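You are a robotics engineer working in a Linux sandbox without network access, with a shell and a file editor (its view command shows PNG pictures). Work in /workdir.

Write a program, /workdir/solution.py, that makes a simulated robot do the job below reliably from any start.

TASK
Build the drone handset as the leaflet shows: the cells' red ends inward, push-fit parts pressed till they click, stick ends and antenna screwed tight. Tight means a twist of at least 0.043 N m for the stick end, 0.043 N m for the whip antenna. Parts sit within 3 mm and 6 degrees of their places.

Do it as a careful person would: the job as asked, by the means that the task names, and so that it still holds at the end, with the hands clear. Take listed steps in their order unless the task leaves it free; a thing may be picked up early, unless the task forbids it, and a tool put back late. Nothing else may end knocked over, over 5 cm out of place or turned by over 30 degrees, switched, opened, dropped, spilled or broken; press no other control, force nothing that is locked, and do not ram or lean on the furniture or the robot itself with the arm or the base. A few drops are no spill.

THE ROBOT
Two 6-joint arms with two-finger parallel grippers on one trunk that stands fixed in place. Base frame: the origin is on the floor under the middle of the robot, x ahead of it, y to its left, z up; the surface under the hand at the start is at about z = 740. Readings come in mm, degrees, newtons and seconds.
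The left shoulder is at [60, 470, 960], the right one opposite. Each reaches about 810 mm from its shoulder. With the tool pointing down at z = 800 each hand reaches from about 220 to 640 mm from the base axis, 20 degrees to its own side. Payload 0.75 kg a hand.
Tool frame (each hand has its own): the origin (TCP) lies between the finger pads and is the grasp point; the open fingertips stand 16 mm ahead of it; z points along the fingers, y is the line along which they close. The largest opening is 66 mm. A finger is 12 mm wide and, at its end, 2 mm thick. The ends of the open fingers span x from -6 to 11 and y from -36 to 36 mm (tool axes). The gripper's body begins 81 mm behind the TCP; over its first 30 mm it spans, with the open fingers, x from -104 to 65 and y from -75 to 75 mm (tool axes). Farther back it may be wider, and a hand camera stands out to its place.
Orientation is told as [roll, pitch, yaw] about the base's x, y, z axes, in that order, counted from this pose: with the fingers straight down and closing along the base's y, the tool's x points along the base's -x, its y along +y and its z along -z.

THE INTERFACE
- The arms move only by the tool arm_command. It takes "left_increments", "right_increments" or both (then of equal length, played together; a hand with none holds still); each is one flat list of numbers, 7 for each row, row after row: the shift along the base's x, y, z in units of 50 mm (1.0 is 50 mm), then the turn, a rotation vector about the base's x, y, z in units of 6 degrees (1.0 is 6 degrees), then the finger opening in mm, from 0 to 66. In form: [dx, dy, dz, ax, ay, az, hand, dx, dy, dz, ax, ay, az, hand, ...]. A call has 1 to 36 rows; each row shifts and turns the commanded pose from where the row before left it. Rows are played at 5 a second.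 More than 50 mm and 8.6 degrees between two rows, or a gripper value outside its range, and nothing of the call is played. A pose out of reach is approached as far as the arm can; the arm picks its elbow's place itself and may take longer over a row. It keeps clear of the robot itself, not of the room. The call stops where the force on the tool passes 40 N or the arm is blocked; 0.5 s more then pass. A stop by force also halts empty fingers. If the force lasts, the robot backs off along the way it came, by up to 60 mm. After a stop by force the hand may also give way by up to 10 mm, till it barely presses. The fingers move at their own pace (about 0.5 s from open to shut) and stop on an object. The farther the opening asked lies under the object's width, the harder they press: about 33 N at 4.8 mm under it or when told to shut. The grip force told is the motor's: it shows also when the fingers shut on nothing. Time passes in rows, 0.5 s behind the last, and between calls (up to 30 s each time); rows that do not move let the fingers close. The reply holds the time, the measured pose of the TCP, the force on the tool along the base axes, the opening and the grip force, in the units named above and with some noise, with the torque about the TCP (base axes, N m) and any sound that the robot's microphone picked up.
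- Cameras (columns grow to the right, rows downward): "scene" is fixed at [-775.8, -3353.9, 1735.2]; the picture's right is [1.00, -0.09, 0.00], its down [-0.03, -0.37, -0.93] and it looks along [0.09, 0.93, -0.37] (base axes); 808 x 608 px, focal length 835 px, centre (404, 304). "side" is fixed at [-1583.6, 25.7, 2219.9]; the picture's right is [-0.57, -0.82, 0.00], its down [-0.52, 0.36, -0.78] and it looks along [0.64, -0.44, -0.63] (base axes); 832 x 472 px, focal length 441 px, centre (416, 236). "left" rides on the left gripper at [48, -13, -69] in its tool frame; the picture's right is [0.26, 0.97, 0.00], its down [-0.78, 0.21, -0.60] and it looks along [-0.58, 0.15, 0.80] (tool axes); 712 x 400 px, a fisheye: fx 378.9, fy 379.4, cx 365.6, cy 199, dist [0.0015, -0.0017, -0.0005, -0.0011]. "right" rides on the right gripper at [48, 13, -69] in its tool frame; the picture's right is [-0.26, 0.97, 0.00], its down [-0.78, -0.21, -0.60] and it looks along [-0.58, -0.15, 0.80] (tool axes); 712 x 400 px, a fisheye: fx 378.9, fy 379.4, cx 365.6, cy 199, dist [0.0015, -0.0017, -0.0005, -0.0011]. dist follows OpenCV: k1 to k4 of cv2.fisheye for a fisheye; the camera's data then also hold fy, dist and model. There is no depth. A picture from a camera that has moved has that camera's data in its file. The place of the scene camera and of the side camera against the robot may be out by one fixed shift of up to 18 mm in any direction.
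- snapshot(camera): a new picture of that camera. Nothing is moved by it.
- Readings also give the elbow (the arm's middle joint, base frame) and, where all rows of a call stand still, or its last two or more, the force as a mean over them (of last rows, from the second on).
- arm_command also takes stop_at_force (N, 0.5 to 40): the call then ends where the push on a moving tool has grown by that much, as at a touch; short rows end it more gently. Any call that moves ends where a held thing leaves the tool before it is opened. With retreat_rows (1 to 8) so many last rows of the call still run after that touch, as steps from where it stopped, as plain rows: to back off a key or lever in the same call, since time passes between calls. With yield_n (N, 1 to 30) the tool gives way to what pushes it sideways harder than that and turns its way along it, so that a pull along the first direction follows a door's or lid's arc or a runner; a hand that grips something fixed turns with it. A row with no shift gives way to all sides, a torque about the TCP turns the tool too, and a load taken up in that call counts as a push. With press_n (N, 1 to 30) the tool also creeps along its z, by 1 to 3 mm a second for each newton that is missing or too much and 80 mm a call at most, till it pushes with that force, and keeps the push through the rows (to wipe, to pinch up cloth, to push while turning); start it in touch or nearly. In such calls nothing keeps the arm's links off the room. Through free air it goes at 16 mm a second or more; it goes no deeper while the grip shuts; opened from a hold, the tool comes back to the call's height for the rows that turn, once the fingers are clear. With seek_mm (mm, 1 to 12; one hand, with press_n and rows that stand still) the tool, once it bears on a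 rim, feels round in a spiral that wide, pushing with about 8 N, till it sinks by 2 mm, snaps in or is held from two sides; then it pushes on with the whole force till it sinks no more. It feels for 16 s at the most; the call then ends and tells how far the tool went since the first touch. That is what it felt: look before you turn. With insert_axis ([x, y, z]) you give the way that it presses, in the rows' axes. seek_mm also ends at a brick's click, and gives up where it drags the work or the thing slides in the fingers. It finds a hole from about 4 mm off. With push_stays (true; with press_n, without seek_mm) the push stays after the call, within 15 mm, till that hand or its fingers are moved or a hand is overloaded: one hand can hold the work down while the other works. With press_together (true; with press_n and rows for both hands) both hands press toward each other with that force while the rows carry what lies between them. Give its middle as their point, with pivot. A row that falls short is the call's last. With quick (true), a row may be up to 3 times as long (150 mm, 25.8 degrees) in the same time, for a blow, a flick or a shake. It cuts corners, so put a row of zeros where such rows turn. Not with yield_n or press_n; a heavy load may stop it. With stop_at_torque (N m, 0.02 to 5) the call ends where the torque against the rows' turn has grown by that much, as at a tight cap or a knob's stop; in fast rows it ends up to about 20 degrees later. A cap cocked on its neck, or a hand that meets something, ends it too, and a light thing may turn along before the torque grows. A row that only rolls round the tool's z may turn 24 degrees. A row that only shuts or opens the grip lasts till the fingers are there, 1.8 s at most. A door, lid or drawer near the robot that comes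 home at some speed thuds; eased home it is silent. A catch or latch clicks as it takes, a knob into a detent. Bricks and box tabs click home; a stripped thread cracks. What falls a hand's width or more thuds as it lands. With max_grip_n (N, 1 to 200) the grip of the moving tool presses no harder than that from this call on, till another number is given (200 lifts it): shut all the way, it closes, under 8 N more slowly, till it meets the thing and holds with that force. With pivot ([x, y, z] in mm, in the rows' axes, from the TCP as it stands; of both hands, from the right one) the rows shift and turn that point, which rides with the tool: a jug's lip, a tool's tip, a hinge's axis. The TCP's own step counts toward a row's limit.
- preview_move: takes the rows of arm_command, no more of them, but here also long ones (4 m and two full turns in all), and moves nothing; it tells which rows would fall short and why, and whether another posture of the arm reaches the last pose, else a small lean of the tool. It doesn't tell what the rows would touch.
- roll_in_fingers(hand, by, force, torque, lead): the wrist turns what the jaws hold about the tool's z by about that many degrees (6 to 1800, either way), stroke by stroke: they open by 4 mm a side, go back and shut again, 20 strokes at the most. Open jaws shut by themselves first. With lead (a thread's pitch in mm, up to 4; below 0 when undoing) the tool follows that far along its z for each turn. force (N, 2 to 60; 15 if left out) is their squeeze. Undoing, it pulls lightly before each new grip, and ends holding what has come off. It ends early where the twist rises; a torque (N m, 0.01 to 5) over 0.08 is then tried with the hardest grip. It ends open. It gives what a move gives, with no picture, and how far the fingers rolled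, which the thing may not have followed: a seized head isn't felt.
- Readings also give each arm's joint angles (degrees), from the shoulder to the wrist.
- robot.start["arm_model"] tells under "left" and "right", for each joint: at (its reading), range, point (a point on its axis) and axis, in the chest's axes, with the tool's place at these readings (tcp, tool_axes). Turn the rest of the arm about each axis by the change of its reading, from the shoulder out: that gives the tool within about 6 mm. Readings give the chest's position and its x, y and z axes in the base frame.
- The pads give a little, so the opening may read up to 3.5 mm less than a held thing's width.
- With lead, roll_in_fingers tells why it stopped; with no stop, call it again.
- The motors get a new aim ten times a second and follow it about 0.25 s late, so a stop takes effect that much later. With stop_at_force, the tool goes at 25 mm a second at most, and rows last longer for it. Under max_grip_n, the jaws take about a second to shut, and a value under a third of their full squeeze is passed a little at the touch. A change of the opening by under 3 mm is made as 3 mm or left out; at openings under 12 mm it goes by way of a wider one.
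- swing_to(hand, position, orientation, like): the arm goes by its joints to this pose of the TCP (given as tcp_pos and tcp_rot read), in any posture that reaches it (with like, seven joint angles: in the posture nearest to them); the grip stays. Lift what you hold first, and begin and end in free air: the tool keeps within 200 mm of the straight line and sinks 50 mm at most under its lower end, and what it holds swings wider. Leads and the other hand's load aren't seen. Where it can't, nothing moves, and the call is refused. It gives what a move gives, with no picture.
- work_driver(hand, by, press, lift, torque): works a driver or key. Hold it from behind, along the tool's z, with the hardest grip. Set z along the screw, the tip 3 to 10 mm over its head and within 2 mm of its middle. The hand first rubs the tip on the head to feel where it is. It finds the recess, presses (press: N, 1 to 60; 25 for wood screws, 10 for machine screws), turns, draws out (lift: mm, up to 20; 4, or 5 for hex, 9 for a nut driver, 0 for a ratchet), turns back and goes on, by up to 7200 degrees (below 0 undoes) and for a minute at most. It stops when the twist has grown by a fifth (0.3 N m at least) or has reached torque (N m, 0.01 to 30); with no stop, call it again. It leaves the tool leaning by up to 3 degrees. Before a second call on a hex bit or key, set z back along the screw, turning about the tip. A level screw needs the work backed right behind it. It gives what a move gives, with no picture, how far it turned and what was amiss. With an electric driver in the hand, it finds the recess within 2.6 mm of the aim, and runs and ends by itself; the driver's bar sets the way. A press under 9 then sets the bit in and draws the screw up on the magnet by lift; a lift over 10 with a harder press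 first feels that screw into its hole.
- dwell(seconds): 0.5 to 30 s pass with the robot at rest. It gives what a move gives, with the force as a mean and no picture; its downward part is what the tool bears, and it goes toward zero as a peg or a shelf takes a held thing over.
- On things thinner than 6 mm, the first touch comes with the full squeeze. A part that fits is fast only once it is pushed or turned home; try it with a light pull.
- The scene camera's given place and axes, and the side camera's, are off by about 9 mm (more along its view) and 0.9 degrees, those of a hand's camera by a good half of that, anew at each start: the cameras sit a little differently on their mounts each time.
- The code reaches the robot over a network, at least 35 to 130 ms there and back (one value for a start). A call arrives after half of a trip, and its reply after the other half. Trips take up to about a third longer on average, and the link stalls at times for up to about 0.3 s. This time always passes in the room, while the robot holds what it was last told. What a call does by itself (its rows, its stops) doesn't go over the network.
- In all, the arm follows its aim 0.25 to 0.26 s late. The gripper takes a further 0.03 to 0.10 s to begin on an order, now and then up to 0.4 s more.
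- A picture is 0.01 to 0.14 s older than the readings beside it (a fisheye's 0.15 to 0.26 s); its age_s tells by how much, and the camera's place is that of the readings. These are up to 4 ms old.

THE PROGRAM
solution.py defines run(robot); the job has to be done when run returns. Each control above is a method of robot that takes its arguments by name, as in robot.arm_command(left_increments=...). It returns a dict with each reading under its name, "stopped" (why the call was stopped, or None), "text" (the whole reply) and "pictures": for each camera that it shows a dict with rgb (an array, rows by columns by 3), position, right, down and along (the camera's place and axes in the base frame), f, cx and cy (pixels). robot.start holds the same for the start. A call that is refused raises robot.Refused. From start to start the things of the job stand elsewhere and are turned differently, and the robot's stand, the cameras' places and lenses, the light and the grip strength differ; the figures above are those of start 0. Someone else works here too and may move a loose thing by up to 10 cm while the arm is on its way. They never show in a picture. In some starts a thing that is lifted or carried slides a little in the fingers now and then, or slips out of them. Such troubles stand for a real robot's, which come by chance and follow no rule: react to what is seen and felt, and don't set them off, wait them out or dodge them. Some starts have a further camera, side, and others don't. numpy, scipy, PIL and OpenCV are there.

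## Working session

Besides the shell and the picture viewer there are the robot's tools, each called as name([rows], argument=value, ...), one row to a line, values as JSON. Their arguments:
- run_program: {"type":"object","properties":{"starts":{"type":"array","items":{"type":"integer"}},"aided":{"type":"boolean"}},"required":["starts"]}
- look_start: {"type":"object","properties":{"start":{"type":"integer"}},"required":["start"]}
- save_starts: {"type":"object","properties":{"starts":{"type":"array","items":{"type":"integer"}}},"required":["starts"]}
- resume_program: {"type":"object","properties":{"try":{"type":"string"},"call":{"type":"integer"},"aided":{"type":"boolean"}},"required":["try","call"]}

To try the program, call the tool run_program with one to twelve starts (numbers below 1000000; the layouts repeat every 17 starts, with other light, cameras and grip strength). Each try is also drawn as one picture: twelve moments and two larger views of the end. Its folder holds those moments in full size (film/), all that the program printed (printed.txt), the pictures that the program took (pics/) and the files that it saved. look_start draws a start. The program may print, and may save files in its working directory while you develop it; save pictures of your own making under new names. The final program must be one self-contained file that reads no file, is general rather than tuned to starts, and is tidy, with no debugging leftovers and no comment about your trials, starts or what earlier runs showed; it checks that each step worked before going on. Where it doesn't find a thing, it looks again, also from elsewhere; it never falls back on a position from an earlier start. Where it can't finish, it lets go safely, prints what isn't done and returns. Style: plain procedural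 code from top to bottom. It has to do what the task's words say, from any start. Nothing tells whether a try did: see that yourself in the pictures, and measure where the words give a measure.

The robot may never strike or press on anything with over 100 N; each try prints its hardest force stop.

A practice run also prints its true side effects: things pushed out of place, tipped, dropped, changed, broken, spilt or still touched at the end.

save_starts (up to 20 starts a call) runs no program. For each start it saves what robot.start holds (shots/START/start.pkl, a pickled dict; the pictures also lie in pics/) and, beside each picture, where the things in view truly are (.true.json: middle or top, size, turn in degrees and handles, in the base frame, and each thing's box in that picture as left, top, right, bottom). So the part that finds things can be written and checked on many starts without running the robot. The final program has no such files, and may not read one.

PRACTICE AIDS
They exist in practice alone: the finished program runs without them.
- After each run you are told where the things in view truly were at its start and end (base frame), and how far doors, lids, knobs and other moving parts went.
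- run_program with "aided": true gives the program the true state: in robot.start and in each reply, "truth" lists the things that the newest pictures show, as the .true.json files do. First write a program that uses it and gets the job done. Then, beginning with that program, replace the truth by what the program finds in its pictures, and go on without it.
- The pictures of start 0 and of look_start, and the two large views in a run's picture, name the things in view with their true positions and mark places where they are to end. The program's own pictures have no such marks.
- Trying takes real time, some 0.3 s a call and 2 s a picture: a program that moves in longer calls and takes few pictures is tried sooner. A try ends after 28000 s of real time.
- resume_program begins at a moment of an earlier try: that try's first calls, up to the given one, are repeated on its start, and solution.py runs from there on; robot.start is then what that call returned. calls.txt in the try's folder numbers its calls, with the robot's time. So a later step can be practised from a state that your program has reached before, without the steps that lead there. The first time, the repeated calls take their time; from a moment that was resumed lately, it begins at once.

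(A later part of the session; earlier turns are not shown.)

View /tmp/m.jpg

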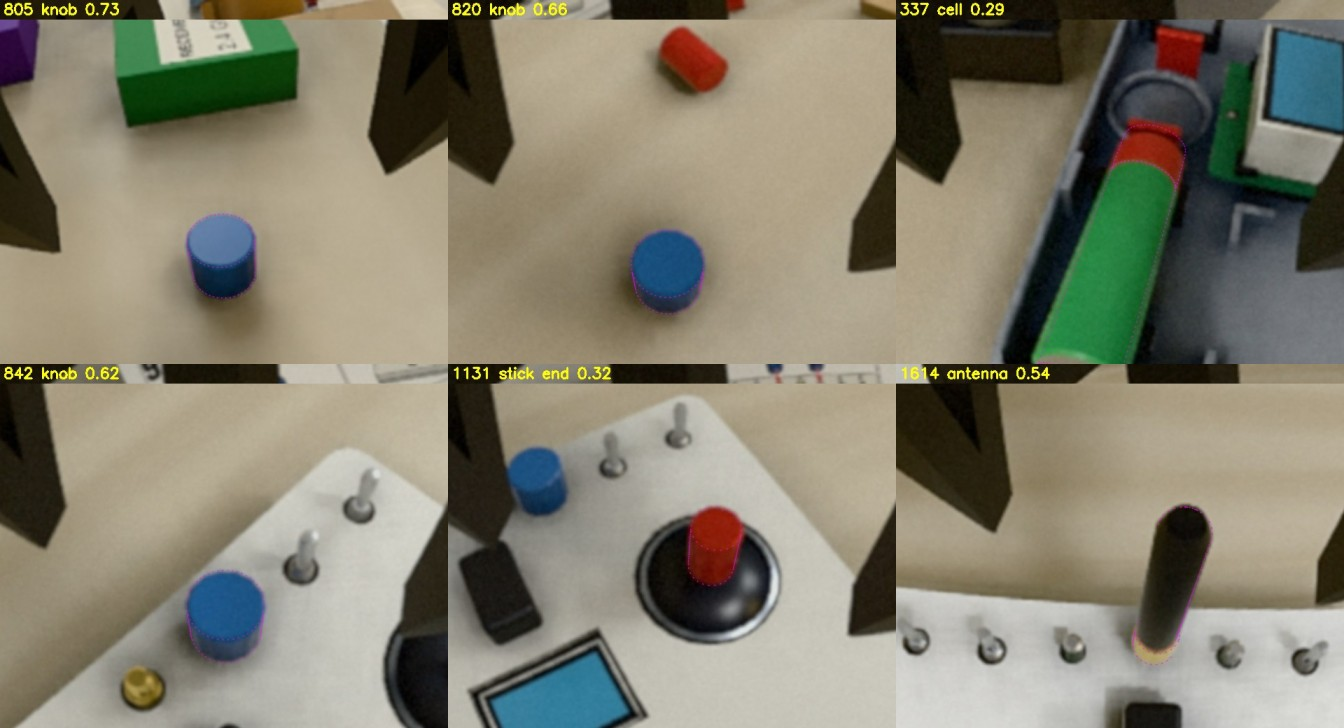

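```bash
cd /workdir && wc -l src/*.py && cat src/00* 2>/dev/null; cat src/10_geometry.py src/20_models.py src/25_parts.py
```

```text
  172 src/10_geometry.py
  171 src/20_models.py
   80 src/25_parts.py
  204 src/30_vision.py
  171 src/40_motion.py
  105 src/50_calibration.py
   64 src/60_survey.py
  172 src/65_detect.py
   84 src/70_map.py
  214 src/75_plan.py
  147 src/80_handle.py
  183 src/82_fit.py
   66 src/85_shell.py
  100 src/90_main.py
 1933 total
"""Builds the drone handset.

Both arms are calibrated against the back shell, and the table is surveyed with the hand cameras. Every thing is
located by fitting the edges of a solid model to the pictures. The left arm fits all parts from straight above; parts
that it cannot take that way are first carried over or stood up. Lengths are in mm, angles in degrees, and poses are
4 x 4 matrices in the base frame unless their name says otherwise.
"""
import itertools
from types import SimpleNamespace as Record

import cv2
import numpy as np
from numpy.linalg import inv, norm
from scipy.optimize import lsq_linear
from scipy.spatial.transform import Rotation

HANDS = ("left", "right")
SIDE = {"left": 1, "right": -1}
X, Y, Z = np.eye(3)

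arms = {}
world = Record()


class Trouble(Exception):
    """A step did not work out."""


# ---------------------------------------------------------------- frames

def turn(vector):
    """Rotation matrix of a rotation vector."""
    return Rotation.from_rotvec(vector, degrees=True).as_matrix()


def frame(place=(0, 0, 0), rotation=(0, 0, 0)):
    """Pose from a place and a rotation vector or matrix."""
    pose = np.eye(4)
    pose[:3, :3] = turn(rotation) if np.ndim(rotation) == 1 else rotation
    pose[:3, 3] = place
    return pose


def twist(six):
    """Pose from a rotation vector followed by a shift."""
    return frame(six[3:], six[:3])


def untwist(pose):
    return np.r_[Rotation.from_matrix(pose[:3, :3]).as_rotvec(degrees=True), pose[:3, 3]]


def apply(pose, points):
    return np.asarray(points) @ pose[:3, :3].T + pose[:3, 3]


def shifted(pose, shift):
    return frame(pose[:3, 3] + shift, pose[:3, :3])


def unit(vector):
    return vector / (norm(vector, axis=-1, keepdims=True) + 1e-12)


def heading(vector):
    return np.degrees(np.arctan2(vector[1], vector[0]))


def angle(a, b):
    return np.degrees(np.arccos(np.clip(unit(a) @ unit(b), -1, 1)))


def spread(rotation, shift, pose=np.eye(4)):
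    """Information matrix of a pose that is known to within these deviations along the axes that it is told in."""
    scaled = np.kron(np.eye(2), pose[:3, :3]).T / np.r_[np.broadcast_to(rotation, 3), np.broadcast_to(shift, 3)]
    return scaled @ scaled.T


# ---------------------------------------------------------------- kinematics

UPPER_ARM, FOREARM, WRIST = np.array([60.0, 0, 300]), 300.0, 199.8
JOINT_LOW = np.array([-100, -100, 26, -115, 12, -165])
JOINT_HIGH = np.array([100, 68, 160, 115, 120, 165])
FRICTION = np.array([0.22, 0.7, 0.42, 0.12, 0.1, 0.3])
STICTION = np.array([0.3, 0.85, 0.55, 0.14, 0.1, 0.35])
TOOL_DOWN = np.diag([-1.0, 1, -1])
PLATFORM_FRONT, PLATFORM_TOP = 178, 835
HULL = np.array([(x, side * y, z) for side in (-1, 1) for xs, y, zs in (
    ((-104, 65), 25, (-80, -125)), ((-35, 35), 75, (-63, -100)), ((-35, 35), 35, (-200,))) for x in xs for z in zs], float)


def shoulder(hand):
    return np.array([60, 470 * SIDE[hand], 960.0])


def forward(hand, joints):
    """Tool pose at one set or a stack of angles of waist, shoulder, elbow, forearm roll, wrist pitch and wrist roll."""
    vectors = joints[..., None] * np.array([Z, Y, Y, Z, Y, Z])
    r = np.moveaxis(turn(vectors.reshape(-1, 3)).reshape(joints.shape + (3, 3)), -3, 0)
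    upper = r[0] @ r[1]
    fore = upper @ r[2]
    pose = np.tile(np.eye(4), joints.shape[:-1] + (1, 1))
    pose[..., :3, :3] = fore @ r[3] @ r[4] @ r[5]
    pose[..., :3, 3] = shoulder(hand) + upper @ UPPER_ARM + FOREARM * fore[..., 2] + WRIST * pose[..., :3, 2]
    return pose


def inverse(hand, pose):
    """Joint angles for one tool pose or a stack of them; a pose too far away gives a straight elbow."""
    wrist = pose[..., :3, 3] - WRIST * pose[..., :3, 2] - shoulder(hand)
    upper, crook = norm(UPPER_ARM), np.arctan2(UPPER_ARM[0], UPPER_ARM[2])
    waist = np.arctan2(wrist[..., 1], wrist[..., 0])
    bend = np.arccos(np.clip(((wrist ** 2).sum(-1) - upper ** 2 - FOREARM ** 2) / (2 * upper * FOREARM), -1, 1))
    lean = (np.arctan2(norm(wrist[..., :2], axis=-1), wrist[..., 2])
            - np.arctan2(FOREARM * np.sin(bend), upper + FOREARM * np.cos(bend)))
    (c, s), (up, out) = (np.cos(waist), np.sin(waist)), (np.cos(lean + bend), np.sin(lean + bend))
    to_forearm = np.moveaxis(np.array([[c * up, s * up, -out], [-s, c, 0 * c], [c * out, s * out, up]]), (0, 1), (-2, -1))
    rest = to_forearm @ pose[..., :3, :3]
    return np.degrees(np.stack([waist, lean - crook, bend + crook, np.arctan2(rest[..., 1, 2], rest[..., 0, 2]),
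                                np.arccos(np.clip(rest[..., 2, 2], -1, 1)),
                                np.arctan2(rest[..., 2, 1], -rest[..., 2, 0])], -1))


def true_pose(hand, joints):
    """Where the tool truly is when the motors read these angles."""
    return frame(arms[hand].shift) @ forward(hand, joints + arms[hand].offsets)


def joints_for(hand, pose):
    """What the motors read when the tool truly is at this pose."""
    return inverse(hand, frame(-arms[hand].shift) @ pose) - arms[hand].offsets


def tool_pose(hand):
    return true_pose(hand, arms[hand].joints)


def placed(poses, points):
    """These points at one pose or at each of a stack of poses."""
    return points @ np.swapaxes(poses[..., :3, :3], -1, -2) + poses[..., None, :3, 3]


def leeway(hand, pose):
    """At a tool pose: how far the joints stay from their limits, and the gripper from the robot's platform."""
    joints = joints_for(hand, pose)
    hull = np.concatenate([placed(pose, HULL), placed(forward(hand, joints), HULL)], -2)
    return (np.minimum(joints - JOINT_LOW, JOINT_HIGH - joints).min(-1),
            np.maximum(hull[..., 0] - PLATFORM_FRONT, hull[..., 2] - PLATFORM_TOP).min(-1))


def reachable(hand, pose, margin=0):
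    degrees, millimetres = leeway(hand, pose)
    return degrees > margin and millimetres > 6 * margin


def sag(joints):
    """How far gravity draws each joint beyond its command."""
    upper, fore = np.sin(np.radians([joints[1] + 11.3, joints[1] + joints[2]]))
    return np.array([0, 1.2 * upper + 0.45 * fore, 0.6 * fore, 0, 0, 0])


def note(reading):
    """Takes over the joint angles, finger gaps and forces of a reply, and passes the reply on."""
    for hand in HANDS:
        rotation = Rotation.from_euler("xyz", reading[hand + "_tcp_rot"], degrees=True).as_matrix() @ TOOL_DOWN
        arms[hand].joints = inverse(hand, frame(reading[hand + "_tcp_pos"], rotation))
        arms[hand].gap, arms[hand].force = reading[hand + "_finger_gap"], np.array(reading[hand + "_ft_force"])
        arms[hand].angles, arms[hand].twist = reading[hand + "_joint angles"], reading[hand + "_moment"][2]
    world.clicks += "snap" in reading["text"] or "click" in reading["text"]
    return reading


# ---------------------------------------------------------------- solid models

TABLE = (0.62, 0.57, 0.46)
BLACK, CHARCOAL, GREY, WHITE = (0.12, 0.11, 0.1), (0.3, 0.32, 0.35), (0.38, 0.39, 0.42), (0.85, 0.84, 0.8)
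STEEL, GOLD, YELLOW, RED = (0.55, 0.54, 0.51), (0.72, 0.58, 0.22), (0.8, 0.58, 0.05), (0.65, 0.08, 0.06)
GREEN, BLUE, SKY, HOLE = (0.08, 0.45, 0.22), (0.08, 0.28, 0.58), (0.2, 0.5, 0.65), (0.25, 0.22, 0.15)
FLOOR = 6.5


def loft(low, top, colour, round_=False, edges=True):
    """Convex solid between two polygons, as its face planes and its edges with the faces that meet there."""
    low, top = np.array(low, float), np.array(top, float)
    count = len(low)
    k, following = np.arange(count), np.roll(np.arange(count), -1)
    middle = (low.mean(0) + top.mean(0)) / 2
    caps = [np.cross(ring - middle, ring[following] - middle).sum(0) for ring in (low, top)]
    normals = unit(np.vstack([np.cross(low[following] - top, top[following] - low)] + caps))
    anchors = np.vstack([low, low[0], top[0]])
    normals *= np.sign(((anchors - middle) * normals).sum(1))[:, None]
    return Record(normals=normals, levels=(normals * anchors).sum(1), middle=middle, colour=colour, edges=edges,
                  radius=norm(np.vstack([low, top]) - middle, axis=1).max(),
                  starts=np.vstack([low, top, low]), ends=np.vstack([low[following], top[following], top]),
                  faces=np.c_[np.r_[k, k, k], np.r_[0 * k + count, 0 * k + count + 1, (k - 1) % count]],
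                  smooth=np.r_[np.zeros(2 * count, bool), np.full(count, round_)])


def prism(polygon, z0, z1, colour, **kind):
    return loft([(*p, z0) for p in polygon], [(*p, z1) for p in polygon], colour, **kind)


def box(x, y, width, depth, z0, z1, colour, **kind):
    corners = np.array([[-1, -1], [1, -1], [1, 1], [-1, 1]]) * [width / 2, depth / 2] + [x, y]
    return prism(corners, z0, z1, colour, **kind)


def circle(degrees):
    return np.c_[np.cos(np.radians(degrees)), np.sin(np.radians(degrees))]


def rod(x, y, radius, z0, z1, colour, top_radius=None, edges=True):
    count = 12 if radius < 4 else 24 if radius < 10 else 40
    ring = circle(np.arange(count) * 360 / count) * (1.5 - np.cos(np.pi / count) / 2)
    return loft([(*p, z0) for p in ring * radius + [x, y]], [(*p, z1) for p in ring * (top_radius or radius) + [x, y]],
                colour, True, edges)


def curved_wall(x, y, inner, outer, z0, z1, colour, degrees):
    ring = circle(degrees)
    return [prism(np.array([a * inner, a * outer, b * outer, b * inner]) + [x, y], z0, z1, colour, round_=True)
            for a, b in zip(ring, ring[1:])]


def quadrants(x, y):
    return [(x, y), (-x, y), (-x, -y), (x, -y)]


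def plate(width, depth, radius, z0, z1, colour):
    corners = [corner + radius * circle(90 * k + np.arange(0, 91, 30))
               for k, corner in enumerate(quadrants(width / 2 - radius, depth / 2 - radius))]
    return prism(np.vstack(corners), z0, z1, colour, round_=True)


def brackets(x, y, half_width, half_depth, wall, leg, z0, z1, colour):
    solids = []
    for a, b in quadrants(1, 1):
        solids += [box(x + a * (half_width + wall / 2), y + b * (half_depth + wall - leg / 2), wall, leg, z0, z1, colour),
                   box(x + a * (half_width + wall - leg / 2), y + b * (half_depth + wall / 2), leg, wall, z0, z1, colour)]
    return solids


def moved(solids, pose):
    result = []
    for solid in solids:
        copy = Record(**vars(solid))
        copy.starts, copy.ends, copy.middle = (apply(pose, p) for p in (solid.starts, solid.ends, solid.middle))
        copy.normals = solid.normals @ pose[:3, :3].T
        copy.levels = solid.levels + copy.normals @ pose[:3, 3]
        result.append(copy)
    return result


def make_model(solids, step, slack=0.4):
    """Solids together with evenly spaced points on their edges, which may be out by `slack`."""
    drawn = [solid for solid in solids if solid.edges]
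    starts, ends, smooth = (np.concatenate([getattr(s, key) for s in drawn]) for key in ("starts", "ends", "smooth"))
    normals = np.concatenate([solid.normals[solid.faces] for solid in drawn])
    lengths = norm(ends - starts, axis=1)
    counts = np.maximum(1, np.round(lengths / step)).astype(int)
    edge = np.repeat(np.arange(len(counts)), counts)
    share = (np.arange(len(edge)) - np.repeat(np.cumsum(counts) - counts, counts) + 0.5) / counts[edge]
    return Record(solids=solids, points=starts[edge] + (ends - starts)[edge] * share[:, None], smooth=smooth[edge],
                  tangents=unit(ends - starts)[edge], normals=normals[edge], lengths=(lengths / counts)[edge], slack=slack)


def finger_solids(gap):
    """The two wedge-shaped fingers, in the tool frame."""
    solids = []
    for side in (-1, 1):
        for z0, z1, edges in ((15, -38, True), (-38, -72, False)):
            back = np.array([15 - z0, 15 - z1, 15 - z1, 15 - z0])
            x = np.array([-1.1, -1.1, 9.1, 9.1]) + back * [-0.355, -0.355, 0.195, 0.195]
            inner = gap / 2 + 0.1 * back
            solids.append(loft(np.c_[x, side * inner, 15 - back],
                               np.c_[x, side * (inner + 1.25 + 0.36 * back), 15 - back], BLACK, edges=edges))
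        hub = rod(22, 54, 9.5, side * (gap / 2 + 6), side * (gap / 2 + 24), BLACK, edges=False)
        solids += moved([hub, box(12, 70, 34, 24, side * (gap / 2 + 6), side * (gap / 2 + 30), BLACK, edges=False)],
                        frame(rotation=-90 * X))
    return solids


def back_shell_solids():
    """The back shell: origin on the table under its middle, x along its long side, y toward the antenna."""
    solids = [box(0, 0, 180, 136, 0, FLOOR, (0.33, 0.34, 0.37), edges=False)]
    for k, corner in enumerate(quadrants(84.5, 62.7)):
        solids += curved_wall(*corner, 4.9, 7, 4.5, 18.1, GREY, 90 * k + np.arange(0, 91, 30))
    for s in (-1, 1):
        solids += [box(0, s * 68.65, 169, 2.1, 4.5, 18.1, GREY), box(s * 90.45, 0, 2.1, 125.4, 4.5, 18.1, GREY),
                   rod(s * 24, 54, 5.4, FLOOR, 30.5, GREEN), rod(s * 24, 54, 2.85, 30.5, 45.1, STEEL),
                   box(s * 18.6, -48, 2.2, 13.7, FLOOR, 25.4, RED), box(s * 87.4, -48, 2, 13.7, FLOOR, 25.4, BLACK),
                   rod(s * 17, 39, 1.25, FLOOR, 14.1, STEEL)]
        solids += brackets(s * 55, 3, 23.6, 23.6, 2.2, 11, FLOOR, 13.4, GREY)
        solids += [box(s * x, -48, 5.7, 19.1, FLOOR, 11.6, BLACK) for x in (34, 72)]
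        for t in (-1, 1):
            solids += [box(s * 36, t * 65.3, 11.8, 2.3, FLOOR, 23.3, GREY),
                       box(s * 87.3, t * 30, 2.3, 5.8, FLOOR, 23.3, GREY)]
            solids += [box(s * x, -48 + t * 10.85, 5.7, 2.6, FLOOR, 20.7, BLACK) for x in (34, 72)]
            for x in (49, 74):
                solids += [box(s * x + t * 8.5, 52, 1.8, 18.8, FLOOR, 15.2, BLACK),
                           box(s * x, 52 + t * 8.5, 18.8, 1.8, FLOOR, 15.2, BLACK)]
    solids += [rod(0, 57, 4.2, FLOOR, 38.8, GOLD), rod(0, 57, 3, 38.8, 45.6, GOLD), rod(0, -28, 1.25, FLOOR, 14.1, STEEL)]
    return solids + curved_wall(0, -50, 13.8, 16.2, FLOOR, 10.5, GREY, np.arange(0, 361, 22.5))


def front_shell_solids():
    holes = [(0, 57, 4.85)] + [(s * x, y, radius) for s in (-1, 1)
                               for x, y, radius in ((55, 3, 21), (74, 52, 4.25), (49, 52, 4.25), (24, 54, 3.65))]
    return ([plate(184, 140, 8.3, 0, 20, WHITE), box(0, 24, 14.4, 24, 20, 31.6, BLACK),
             box(0, -10, 40.1, 28.2, 20, 20.05, HOLE)] + [rod(*hole, 20, 20.05, HOLE) for hole in holes])


def board_solids():
    return ([plate(43.9, 75.9, 2.2, 6.9, 8.1, GREEN), box(0, 1, 41, 56, 0, 6.9, BLACK),
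             rod(0, -34, 1.75, 8.1, 8.15, BLACK)] + [box(0, y, 20.2, 4.4, 8.1, 8.3, GOLD) for y in (-16, 18.8)]
            + brackets(0, 18.8, 14.6, 12.6, 1.5, 6.4, 8.1, 11.4, BLACK)
            + brackets(0, -16, 19.55, 13.55, 1.5, 6.4, 8.1, 11.4, BLACK))


SOLIDS = {
    "back shell": back_shell_solids(),
    "front shell": front_shell_solids(),
    "main board": board_solids(),
    "display": [box(0, 0, 38, 26.1, 0, 21.2, WHITE), box(0, 0, 35.5, 23.6, 21.2, 21.3, BLACK),
                box(0, 0, 32.2, 19.3, 21.2, 21.4, SKY)],
    "radio module": [box(0, 0, 28, 24, 0, 10, STEEL)] + [rod(*p, 1, 10, 13.6, GOLD) for p in quadrants(8.1, 8.1)],
    "fan": [box(0, 0, 22.6, 22.6, 0, 8, (0.16, 0.16, 0.16)), rod(0, 0, 4.1, 8, 8.1, CHARCOAL)],
    "cell": moved([rod(0, 0, 8.6, -32.2, 20.4, (0.15, 0.6, 0.28)), rod(0, 0, 8.6, 20.4, 32.1, RED)],
                  frame((0, 0, 9), 90 * Y)),
    "speaker": [rod(0, 0, 13, 0, 10.9, STEEL), rod(0, 0, 11.4, 10.9, 11, BLACK)],
    "switch": [box(0, 0, 13.7, 13.7, 0, 22.6, YELLOW), box(0, 0, 14, 14, 22.6, 25.3, STEEL),
               rod(0, 0, 3.1, 25.3, 32.3, STEEL), rod(0, 0, 1.2, 32.3, 47.5, STEEL, 1.8)],
    "gimbal": [box(0, 0, 45.8, 45.8, 0, 24, BLACK), rod(0, 0, 20.5, 24, 29.7, BLACK, edges=False),
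               rod(0, 0, 20.6, 29.5, 29.8, STEEL), rod(0, 0, 18.6, 29.8, 29.9, BLACK),
               rod(0, 0, 16, 29.9, 35, BLACK, 6, edges=False), rod(0, 0, 3.6, 35, 37, STEEL),
               rod(0, 0, 2.2, 37, 46.5, STEEL)],
    "knob": [rod(0, 0, 8.45, 0, 14.3, BLUE)],
    "stick end": [rod(0, 0, 6.25, 0, 19.9, RED)],
    "antenna": [rod(0, 0, 6.4, 0, 11, GOLD), rod(0, 0, 5.5, 11, 68, BLACK, 5.2), rod(0, 0, 5.2, 68, 72, BLACK, 2.5)],
}
MODELS = {kind: make_model(solids, 2.5 if "shell" in kind else 1.2) for kind, solids in SOLIDS.items()}




# ---------------------------------------------------------------- the kinds of parts and their seats

def describe(hue, area, symmetry, middle, widths, tip, ups=(Z,), spare=()):
    """A kind of part.

    hue, area: the colour patch that gives it away; symmetry: how often it repeats round its z (0 for round);
    middle: where it is gripped; widths: its width there along x and y; tip: how high over its foot the fingers end
    when it is fitted; ups: the directions that may point up when it lies on the table; spare: further holds, each as
    point, closing direction and width, that will do for carrying it.
    """
    axes = [(turn(degrees * Z) @ X, widths[0]) for degrees in range(0, 180, 15)] if not symmetry else zip((X, Y), widths)
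    holds = [Record(point=np.array(middle, float), axis=axis, width=width, cost=0) for axis, width in axes if width]
    holds += [Record(point=np.array(point, float), axis=axis, width=width, cost=45 if axis is Z else 25) for point, axis, width in spare]
    return Record(hue=hue, area=area, symmetry=symmetry, middle=holds[0].point, holds=holds, tip=tip, ups=ups)


KINDS = {
    "front shell": describe("white", 17000, 1, (0, 24, 26), (14.4, 24), 21.5),
    "gimbal": describe("dark", 2600, 4, (0, 0, 16), (45.8, 45.8), 11),
    "main board": describe("green", 2800, 1, (0, 0, 7), (43.9, None), 3),
    "display": describe("blue", 600, 2, (0, 0, 12), (38, 26.1), 6),
    "radio module": describe("grey", 650, 2, (0, 0, 6), (28, 24), 4.7),
    "fan": describe("dark", 550, 4, (0, 0, 5), (22.6, 22.6), 2.5),
    "cell": describe("green", 950, 1, (0, 0, 9), (None, 17.6), 4, spare=[((x, 0, 9), Y, 17.6) for x in (-16, 16)]),
    "speaker": describe("dark", 420, 0, (0, 0, 7), (26, 26), 7),
    "switch": describe("yellow", 400, 4, (0, 0, 15), (13.7, 13.7), 11.5, (X, Z),
                       [((0, 0, z), axis, width) for z, width in ((6, 13.7), (33, 6.2)) for axis in (X, Y)]
                       + [((0, 0, 23.7), Z, 47.5)]),
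    "knob": describe("blue", 330, 0, (0, 0, 8), (17, 17), 4),
    "stick end": describe("red", 280, 0, (0, 0, 10), (12.8, 12.8), 7, (X, Z), [((0, 0, 10), Z, 19.9)]),
    "antenna": describe("dark", 450, 0, (0, 0, 30), (10.9, 10.9), 24, (Z, X)),
}


def seat(kind, x, y, z, rim, joint="lies", yaw=0, hover=None):
    """A place in the back shell.

    rim: how far above it the part has to find its way in; joint: whether it lies, clicks or screws there; hover: how
    far above it the part is lined up.
    """
    return Record(kind=kind, pose=frame((x, y, z), yaw * Z), rim=rim, joint=joint, hover=hover or rim + 5)


SEATS = ([seat("main board", 0, 6, FLOOR, 7.6),
          seat("display", 0, -10, FLOOR + 8.1, 3.3, "clicks"),
          seat("radio module", 0, 24.8, FLOOR + 8.1, 3.3, "clicks"),
          seat("fan", 0, 24.8, FLOOR + 18.1, 3.6, "clicks"),
          seat("cell", 53, -48, 11, 14, yaw=180), seat("cell", -53, -48, 11, 14),
          seat("speaker", 0, -50, FLOOR, 4)]
         + [seat("switch", x, 52, FLOOR, 8.7, "clicks") for x in (74, 49, -49, -74)]
         + [seat("gimbal", x, 3, FLOOR, 6.9) for x in (55, -55)]
         + [seat("front shell", 0, 0, 18.1, 9.5, "clicks", hover=22)]
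         + [seat("knob", x, 54, 36, 9.1, "clicks") for x in (24, -24)]
         + [seat("stick end", x, 3, FLOOR + 37, 9.5, "screws") for x in (55, -55)]
         + [seat("antenna", 0, 57, 38.8, 6.8, "screws")])


def middle_of(part):
    return apply(part.pose, KINDS[part.kind].middle)


def upper_side(pose):
    """The axis of a part, in its own frame, that points up most nearly."""
    return max(np.vstack([np.eye(3), -np.eye(3)]), key=lambda axis: pose[2, :3] @ axis)


def laid_down(kind, pose, up):
    """This pose of a part, turned about its middle till `up` points up, and let down onto the table."""
    now = pose[:3, :3] @ up
    axis = np.cross(now, Z)
    rotation = turn(unit(axis if norm(axis) > 1e-6 else X) * angle(now, Z)) @ pose[:3, :3]
    place = apply(pose, KINDS[kind].middle) - rotation @ KINDS[kind].middle
    return frame((*place[:2], world.table - (MODELS[kind].points @ up).min()), rotation)


def turned(part, degrees):
    """The part's pose turned about the plumb line through its middle."""
    return frame(middle_of(part), degrees * Z) @ frame(-middle_of(part)) @ part.pose
```

```bash
cd /workdir && cat src/30_vision.py src/40_motion.py
```

```text
# ---------------------------------------------------------------- pictures

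WIDTH, HEIGHT = 712, 400


def project(points):
    """Pixels of points given in a hand camera's frame."""
    radius = np.hypot(points[..., 0], points[..., 1]) + 1e-9
    theta = np.arctan2(radius, points[..., 2])
    stretch = theta * np.polyval(world.lens.bend, theta * theta) / radius
    return points[..., :2] * stretch[..., None] * world.lens.focal + world.lens.centre


def rays(pixels):
    """Unit directions of pixels in a hand camera's frame."""
    plane = (pixels - world.lens.centre) / world.lens.focal
    theta = radius = norm(plane, axis=-1) + 1e-9
    for _ in range(3):
        theta = radius / np.polyval(world.lens.bend, theta * theta)
    return np.concatenate([plane * (np.sin(theta) / radius)[..., None], np.cos(theta)[..., None]], -1)


def sample(image, pixels):
    """Values of an image at a two-dimensional array of pixels."""
    return cv2.remap(image, pixels.astype(np.float32), None, cv2.INTER_CUBIC, borderMode=cv2.BORDER_REPLICATE)


def silhouette(solids, in_camera, grow=0):
    """Mask of the pixels that these solids cover."""
    mask = np.zeros((HEIGHT, WIDTH), np.uint8)
    for solid in solids:
        points = np.concatenate([solid.starts + (solid.ends - solid.starts) * share for share in (0, 0.25, 0.5, 0.75)])
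        points = apply(in_camera, points)
        if points[:, 2].min() > 0:
            cv2.fillConvexPoly(mask, cv2.convexHull(project(points).round().astype(np.int32)), 1)
    return cv2.dilate(mask, np.ones((2 * grow + 1, 2 * grow + 1))) > 0


def camera_pose(view):
    return true_pose(view.hand, view.joints) @ arms[view.hand].mount


def take_view(hand):
    """A picture from a hand camera, with its colours scaled so that the table always looks the same."""
    arm = arms[hand]
    picture = world.robot.snapshot(camera=hand)["pictures"][hand]
    view = Record(hand=hand, joints=arm.joints, gap=arm.gap)
    view.free = ~silhouette(finger_solids(view.gap), inv(arm.mount), 5)
    image = cv2.GaussianBlur(np.asarray(picture["rgb"], np.float32) / 255, (0, 0), 0.6)
    colours = image[::4, ::4][view.free[::4, ::4]] + 0.01
    tints = np.log(colours[:, [0, 2]] / colours[:, [1]])
    bright = colours[:, 1] > 0.6 * np.percentile(colours[:, 1], 75)
    if arm.table_colour is None:
        arm.table_colour = np.median(colours[bright], axis=0)
    alike = bright & (norm(tints - np.log(arm.table_colour[[0, 2]] / arm.table_colour[1]), axis=1) < 0.09)
    table = np.median(colours[alike], axis=0) if alike.mean() > 0.15 else arm.table_colour
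    view.image = image * (TABLE / table).astype(np.float32)
    view.hues = hues(cv2.GaussianBlur(view.image, (0, 0), 0.8))
    return view


# ---------------------------------------------------------------- fitting models to pictures

def cast(solids, origin, directions):
    """For each ray: the distance to the first solid hit, its index (-1 for none) and the normal there."""
    distance = np.full(len(directions), np.inf)
    which, normal = np.full(len(directions), -1), np.zeros((len(directions), 3))
    for k, solid in enumerate(solids):
        toward = solid.middle - origin
        outside = toward @ toward - solid.radius ** 2
        near = np.nonzero(directions @ toward > np.sqrt(outside))[0] if outside > 0 else np.arange(len(directions))
        if not len(near):
            continue
        slope = directions[near] @ solid.normals.T
        depth = (solid.levels - solid.normals @ origin) / np.where(np.abs(slope) < 1e-9, 1e-9, slope)
        entering = np.where(slope < -1e-9, depth, -np.inf)
        entry, leave = entering.max(1), np.where(slope < -1e-9, np.inf, depth).min(1)
        hit = (entry < leave) & (entry > 0) & (entry < distance[near] + 1e-6)
        distance[near[hit]], which[near[hit]] = entry[hit], k
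        normal[near[hit]] = solid.normals[entering.argmax(1)[hit]]
    return distance, which, normal


def outline(view, model, in_camera, others=(), hidden=None):
    """The edge points of a model that should show in a view, with their directions and expected colour steps.

    Other solids, given in the model's frame, hide edges and lend their colours; edges inside `hidden` are left out.
    """
    origin = inv(in_camera)[:3, 3]
    facing = np.einsum("nij,nj->ni", model.normals, origin - model.points) > 0
    index = np.nonzero(np.where(model.smooth, facing[:, 0] != facing[:, 1], facing.any(1)))[0]
    points = apply(in_camera, model.points[index])
    pixels = project(points)
    keep = (points[:, 2] > 5) & ((pixels > 4) & (pixels < [WIDTH - 5, HEIGHT - 5])).all(1)
    keep[keep] = ~(~view.free if hidden is None else hidden)[tuple(pixels[keep].round().astype(int).T[::-1])]
    index, points, pixels = index[keep], points[keep], pixels[keep]
    along = (project(points + 0.01 * model.tangents[index] @ in_camera[:3, :3].T) - pixels) / 0.01
    across = unit(along[:, ::-1] * [-1, 1])
    solids = list(model.solids) + list(others)
    probes = np.vstack([pixels + step * across for step in (-0.05, 0.05, -1.2, 1.2)])
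    distance, which, normal = cast(solids, origin, rays(probes) @ in_camera[:3, :3])
    light = 0.5 + 0.5 * np.clip(normal @ (camera_pose(view) @ in_camera)[2, :3], -0.3, 1)
    colour = np.array([s.colour for s in solids] + [TABLE])[which] * np.where(which < 0, 1, light)[:, None]
    colour, excess = colour.reshape(4, -1, 3), distance.reshape(4, -1)[:2] - norm(points, axis=1)
    steps = colour[3] - colour[2]
    keep = ((np.abs(excess) < 1).any(0) & (excess.min(0) > -1)
            & (np.abs(colour[1] - colour[0]).max(1) > 0.04) & (np.abs(steps).max(1) > 0.04))
    shiny = np.array([s.colour == STEEL for s in solids] + [False])[which].reshape(4, -1)[2:].any(0)
    contrast = norm(steps, axis=1)
    weights = np.minimum(norm(along, axis=1) * model.lengths[index], 8) / 4 * np.minimum(1, 0.3 + contrast / 0.3)
    return Record(points=model.points[index][keep], across=across[keep], weights=weights[keep], contrast=contrast[keep],
                  steps=unit(steps)[keep], either_way=(shiny & (contrast < 0.3))[keep])


def edge_candidates(view, edges, in_camera, reach):
    """Up to four likely positions of each edge point along its normal, and their strengths."""
    pixels = project(apply(in_camera, edges.points))
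    along = edges.across[:, ::-1] * [1, -1]
    ticks = np.arange(-reach - 1.5, reach + 1.6, 0.5)
    line = pixels[:, None] + ticks[:, None] * edges.across[:, None]
    profile = sum(sample(view.image, line + k * along[:, None]) for k in (-1.3, 0, 1.3)) / 3
    slope = (profile[:, 4:] - profile[:, :-4]) / 2
    size = norm(slope, axis=2)
    matching = np.maximum((slope * edges.steps[:, None]).sum(2), 0) ** 2 / (size + 1e-6)
    response = np.where(edges.either_way[:, None], size, matching)
    before, here, after = response[:, :-2], response[:, 1:-1], response[:, 2:]
    peaks = np.where((here > before) & (here >= after), here, 0)
    best = np.argsort(-peaks, axis=1)[:, :4]
    before, here, after, peaks = (np.take_along_axis(v, best, 1) for v in (before, here, after, peaks))
    offsets = ticks[3:-3][best] + 0.25 * (before - after) / np.minimum(before - 2 * here + after, -1e-9)
    strengths = peaks ** 2 / (peaks ** 2 + (0.012 + 0.03 * edges.contrast[:, None]) ** 2)
    return (pixels * edges.across).sum(1)[:, None] + np.where(peaks > 0, offsets, 0), strengths


def fit(view, model, in_camera, prior, reaches=(8, 4, 2.5), expected=None, **scene):
    """Moves a model, held to its expected pose by the prior, till its edges lie on those of the picture."""
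    expected = in_camera if expected is None else expected
    result = Record(in_camera=in_camera, score=0, length=0, information=np.zeros((6, 6)))
    for reach in reaches:
        edges = outline(view, model, in_camera, **scene)
        if len(edges.points) < 8:
            return Record(in_camera=in_camera, score=0, length=0, information=np.zeros((6, 6)))
        positions, strengths = edge_candidates(view, edges, in_camera, reach)
        finest = max(0.9, model.slack * world.lens.focal[0] / norm(apply(in_camera, edges.points), axis=1).mean())
        for blur in np.geomspace(max(reach / 2, finest), finest, 8 if reach > 5 else 4):
            points = apply(in_camera, edges.points)
            here, *nudged = ((project(points + d) * edges.across).sum(1) for d in [0, *0.01 * in_camera[:3, :3].T])
            slopes = (np.array(nudged) - here).T / 0.01
            slopes = np.c_[np.radians(np.cross(edges.points, slopes)), slopes]
            misses = positions - here[:, None]
            votes = strengths * np.exp(-misses ** 2 / (2 * blur ** 2))
            trust = edges.weights / (votes.sum(1) + 0.25) / (0.5 + blur) ** 2 / 2
            information = (slopes.T * trust * votes.sum(1)) @ slopes
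            pull = slopes.T @ (trust * (votes * misses).sum(1)) - prior @ untwist(inv(expected) @ in_camera)
            in_camera = in_camera @ twist(np.linalg.solve(information + prior, pull))
        result = Record(in_camera=in_camera, score=np.average(votes.max(1), weights=edges.weights),
                        length=edges.weights.sum(), information=information)
    return result


def scan(view, model, poses, span, blur, axes=None, **scene):
    """Slides a model, at each of these poses in the camera, over the table; gives (match, pose), best first."""
    smooth = cv2.GaussianBlur(view.image, (0, 0), blur)
    gradient = np.stack([cv2.Sobel(smooth, -1, 1, 0), cv2.Sobel(smooth, -1, 0, 1)]) / 8
    gradient /= np.sqrt((gradient ** 2).sum((0, 3), keepdims=True) + (0.025 / blur) ** 2)
    axes = camera_pose(view)[:2, :3] if axes is None else axes
    found = []
    for pose in poses:
        edges = outline(view, model, pose, **scene)
        if len(edges.points) < 8:
            continue
        some = slice(None, None, max(1, len(edges.points) // 200))
        points = apply(pose, edges.points[some])
        step = blur * norm(points.mean(0)) / world.lens.focal[0]
        ticks = np.arange(-np.ceil(span / step), np.ceil(span / step) + 1) * step
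        shifts = np.array(list(itertools.product(ticks, ticks))) @ axes
        pixels = project(points[:, None] + shifts).astype(np.float32)
        slope = sum(cv2.remap(gradient[k], pixels, None, cv2.INTER_LINEAR) * edges.across[some, k, None, None]
                    for k in (0, 1))
        response = np.einsum("nkc,nc->nk", slope, edges.steps[some])
        response = np.where(response > 0, 1, -0.3) * response ** 2
        response = np.where(edges.either_way[some, None], 0.6 * (slope ** 2).sum(2), response)
        match = np.average(response, axis=0, weights=edges.weights[some]).astype(np.float32)
        peaks = np.nonzero(match >= cv2.dilate(match.reshape(len(ticks), -1), np.ones((3, 3))).ravel())[0]
        found += [(match[k], shifted(pose, shifts[k])) for k in peaks[np.argsort(-match[peaks])[:2]]]
    return sorted(found, key=lambda entry: -entry[0])


def search(view, model, poses, span, prior, blur=2.0, tries=3, reaches=(7, 4, 2.5), axes=None, **scene):
    """The best fit among the most promising places that a scan finds."""
    starts = [pose for _, pose in scan(view, model, poses, span, blur, axes, **scene)[:tries]] + poses[:1]
    return max((fit(view, model, pose, prior, reaches, **scene) for pose in starts), key=lambda found: found.score)


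def fuse(pose, prior, sightings, doubt):
    """Joins sightings (pose, information) into one pose; `doubt` is the information of each camera's own pose."""
    total, pull = prior.copy(), np.zeros(6)
    for seen, information in sightings:
        information = information @ inv(information + doubt) @ doubt
        total += information
        pull += information @ untwist(inv(pose) @ seen)
    return pose @ twist(np.linalg.solve(total, pull))


# ---------------------------------------------------------------- moving

OPEN = 66.0


def send(hand, rows, **options):
    increments = [float(value) for row in rows for value in row]
    return note(world.robot.arm_command(**{hand + "_increments": increments}, **options))


def anchor(hand, joints=None):
    """Sets the joint command outright, so that the arm rests without pushing where it is, or at these joint angles."""
    arm = arms[hand]
    joints = arm.joints if joints is None else joints
    arm.aim = joints - sag(joints)
    pose = forward(hand, arm.aim)
    orientation = Rotation.from_matrix(pose[:3, :3] @ TOOL_DOWN).as_euler("xyz", degrees=True)
    try:
        note(world.robot.swing_to(hand=hand, position=pose[:3, 3].tolist(), orientation=orientation.tolist(), like=arm.angles))
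    except world.robot.Refused as refusal:
        print("The arm's command could not be set:", refusal)


def leverage(hand, point):
    """How far a point of the tool shifts, and how far the tool turns, for one degree of each joint."""
    poses = forward(hand, arms[hand].joints + np.vstack([np.zeros(6), 0.01 * np.eye(6)]))
    return (np.array([apply(pose, point) - apply(poses[0], point) for pose in poses[1:]]).T / 0.01,
            np.array([untwist(pose @ inv(poses[0]))[:3] for pose in poses[1:]]).T / 0.01)


def drive(hand, aims, speed=35.0, pause=2, **options):
    """Takes the joint command through these aims; tells whether it got there."""
    arm = arms[hand]
    rows = []
    for aim in aims:
        for count in itertools.count(int(np.abs(aim - arm.aim).max() / 9) + 1):
            poses = forward(hand, np.linspace(arm.aim, aim, count + 1))
            steps = np.array([np.r_[(b - a)[:3, 3], untwist(b @ inv(a))[:3]] for a, b in zip(poses, poses[1:])])
            if norm(steps[:, :3], axis=1).max() < speed and norm(steps[:, 3:], axis=1).max() < 8.4:
                break
        rows += [[*step[:3] / 50, *step[3:] / 6, arm.opening] for step in steps]
        arm.aim = aim
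    rows += [[0] * 6 + [arm.opening]] * pause
    for first in range(0, len(rows), 36):
        if send(hand, rows[first:first + 36], **options)["stopped"]:
            anchor(hand)
            return False
    return True


def move(hand, *poses, gap=None, **options):
    """Moves the tool through these poses, from each to the next by turning the joints evenly."""
    arm = arms[hand]
    if gap is not None:
        arm.opening = float(np.clip(gap, 0, OPEN))
    stations = [arm.joints] + [joints_for(hand, pose) for pose in poses]
    leads = [FRICTION * np.clip((end - start) / 0.3, -1, 1) for start, end in zip(stations, stations[1:])]
    aims = [joints - sag(joints) + lead for joints, lead in zip(stations, leads[:1] + leads) if poses]
    return drive(hand, aims if options.get("speed", 35) <= 15 else aims[1:], **options)


def nudge(hand, shift, point=15 * Z):
    """Shifts a point of the tool a little, by the plain shift that friction lets come closest to it.

    Waist, shoulder and elbow each stick or slide, while the wrist follows its command.
    """
    arm = arms[hand]
    slopes, turns = leverage(hand, point)
    follow = -np.linalg.solve(turns[:, 3:], turns[:, :3])
    band, weights = STICTION[:3], np.array([1, 1, 0.6])
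    lead = np.clip((arm.aim + sag(arm.joints) - arm.joints)[:3], -band, band)
    choices = []
    for sense in map(np.array, itertools.product((0, -1, 1), repeat=3)):
        low = np.where(sense < 0, -9, np.where(sense > 0, band, -band) - lead)
        high = np.where(sense > 0, 9, np.where(sense < 0, -band, band) - lead)
        moving = slopes[:, :3] * np.abs(sense)
        matrix = np.vstack([(moving + slopes[:, 3:] @ follow) * weights[:, None], 0.3 * np.eye(3), np.diag(0.25 * (sense == 0))])
        wanted = np.r_[(shift - moving @ (lead - sense * band)) * weights, np.zeros(3), -0.25 * lead * (sense == 0)]
        best = lsq_linear(matrix, wanted, (low, high), method="bvls")
        choices.append((best.cost, best.x))
    step = min(choices, key=lambda choice: choice[0])[1]
    return drive(hand, [arm.aim + np.r_[step, follow @ step]], pause=1)


def hop(hand, shift, yaw, point, rise):
    """Lifts the tool by `rise` and lowers it again, with a point of it shifted; only shoulder and wrist take part."""
    arm, (slopes, turns) = arms[hand], leverage(hand, point)
    step, used = np.zeros(6), [1, 3, 4, 5]
    step[used] = np.linalg.solve(np.vstack([slopes, turns[2]])[:, used], np.r_[shift, yaw])
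    up = np.eye(6)[1] / slopes[2, 1]
    lift = up * (rise - 2 * STICTION[1] * slopes[2, 1])
    slack = FRICTION[1] - (arm.aim + sag(arm.joints) - arm.joints)[1]
    aim = arm.aim + step + np.eye(6)[1] * slack * (slack > 0.3)
    way = [aim - step + lift, aim + lift - up * min(0, shift[2]), aim + 3 * up] if rise else []
    return drive(hand, way + [aim], pause=1)


def roll(hand, to):
    """Rolls the wrist alone to this angle."""
    arm = arms[hand]
    count = int(abs(to - arm.aim[5]) / 22) + 1
    step = forward(hand, arm.aim)[:3, 2] * (to - arm.aim[5]) / count
    arm.aim = np.r_[arm.aim[:5], to]
    if send(hand, [[0, 0, 0, *step / 6, arm.opening]] * count)["stopped"]:
        anchor(hand)


def settle(hand, pose, within, point=15 * Z, tries=4):
    """Nudges the tool till a point of it is where this pose has it, within so much sideways and in height."""
    for _ in range(tries):
        miss = apply(pose, point) - apply(tool_pose(hand), point)
        if norm(miss[:2]) < within[0] and abs(miss[2]) < within[1]:
            return
        if not nudge(hand, miss, point):
            raise Trouble("the arm was stopped")


def hand_points(hand):
    """Points on the gripper and on what it holds, in the tool frame."""
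    part = arms[hand].holding
    held = apply(part.in_hand, some_points(part.kind)) if part else np.zeros((0, 3))
    return np.vstack([finger_points(max(arms[hand].gap, arms[hand].opening))[::3], BODY_POINTS, held])


def lifted(hand, pose, rise):
    """A pose that much above this one; drawn in, or else swung up from the shoulder, if it would be out of reach."""
    inward = unit((shoulder(hand) - pose[:3, 3]) * [1, 1, 0])
    choices = [shifted(pose, max(0, rise) * Z + back * inward) for back in range(0, 30, 5)]
    swing = np.degrees(max(0, rise) / norm((shoulder(hand) - pose[:3, 3])[:2]))
    swung = true_pose(hand, joints_for(hand, pose) - [0, swing, 0, 0, 0, 0])
    return next((choice for choice in choices if reachable(hand, choice)), swung)


def route(hand, goal):
    """Two poses, over the tool and over the goal, between which the hand clears everything on the table."""
    points, ends = hand_points(hand), np.array([tool_pose(hand), goal])
    heights = widened(height_map(), 12) if world.clutter is not None else np.full(MAP_SIZE, TALLEST + 10)
    lowest = (points @ ends[:, 2, :3].T + ends[:, 2, 3]).min(0) - world.table
    level = 25
    for _ in range(6):
        above = [lifted(hand, pose, level - low) for pose, low in zip(ends, lowest)]
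        way = true_pose(hand, np.linspace(*joints_for(hand, np.array(above)), 50))
        lacking = 18 - headroom(heights, way, points).min()
        if lacking < 1:
            break
        level = max(level, lowest.min()) + lacking
    return above


def parking(hand):
    return frame((290, 450 * SIDE[hand], world.table + 230), TOOL_DOWN)


def travel(hand, pose, gap=None, speed=40.0):
    """Goes to a pose over everything on the table, after the other arm has got out of the way."""
    for other in HANDS:
        if other != hand and norm(tool_pose(other)[:3, 3] - parking(other)[:3, 3]) > 60:
            move(other, *route(other, parking(other)), parking(other), speed=48, pause=0)
    start, world.goal = tool_pose(hand), (hand, pose)
    up, across = route(hand, pose)
    way = [step for step, end in ((up, start), (across, pose)) if norm(step[:3, 3] - end[:3, 3]) > 3]
    if not move(hand, *way, pose, gap=gap, speed=speed) or norm((tool_pose(hand) - pose)[:3, 3]) > 20:
        raise Trouble("the arm was stopped on its way")


def looking(hand, target, distance, azimuth, elevation, roll=0):
    """The tool pose whose camera looks at a point from that far, in that direction, that steeply downward."""
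    camera = frame(target, azimuth * Z) @ frame(rotation=(90 + elevation) * Y) @ frame(-distance * Z, (90 + roll) * Z)
    return camera @ inv(arms[hand].mount)
```

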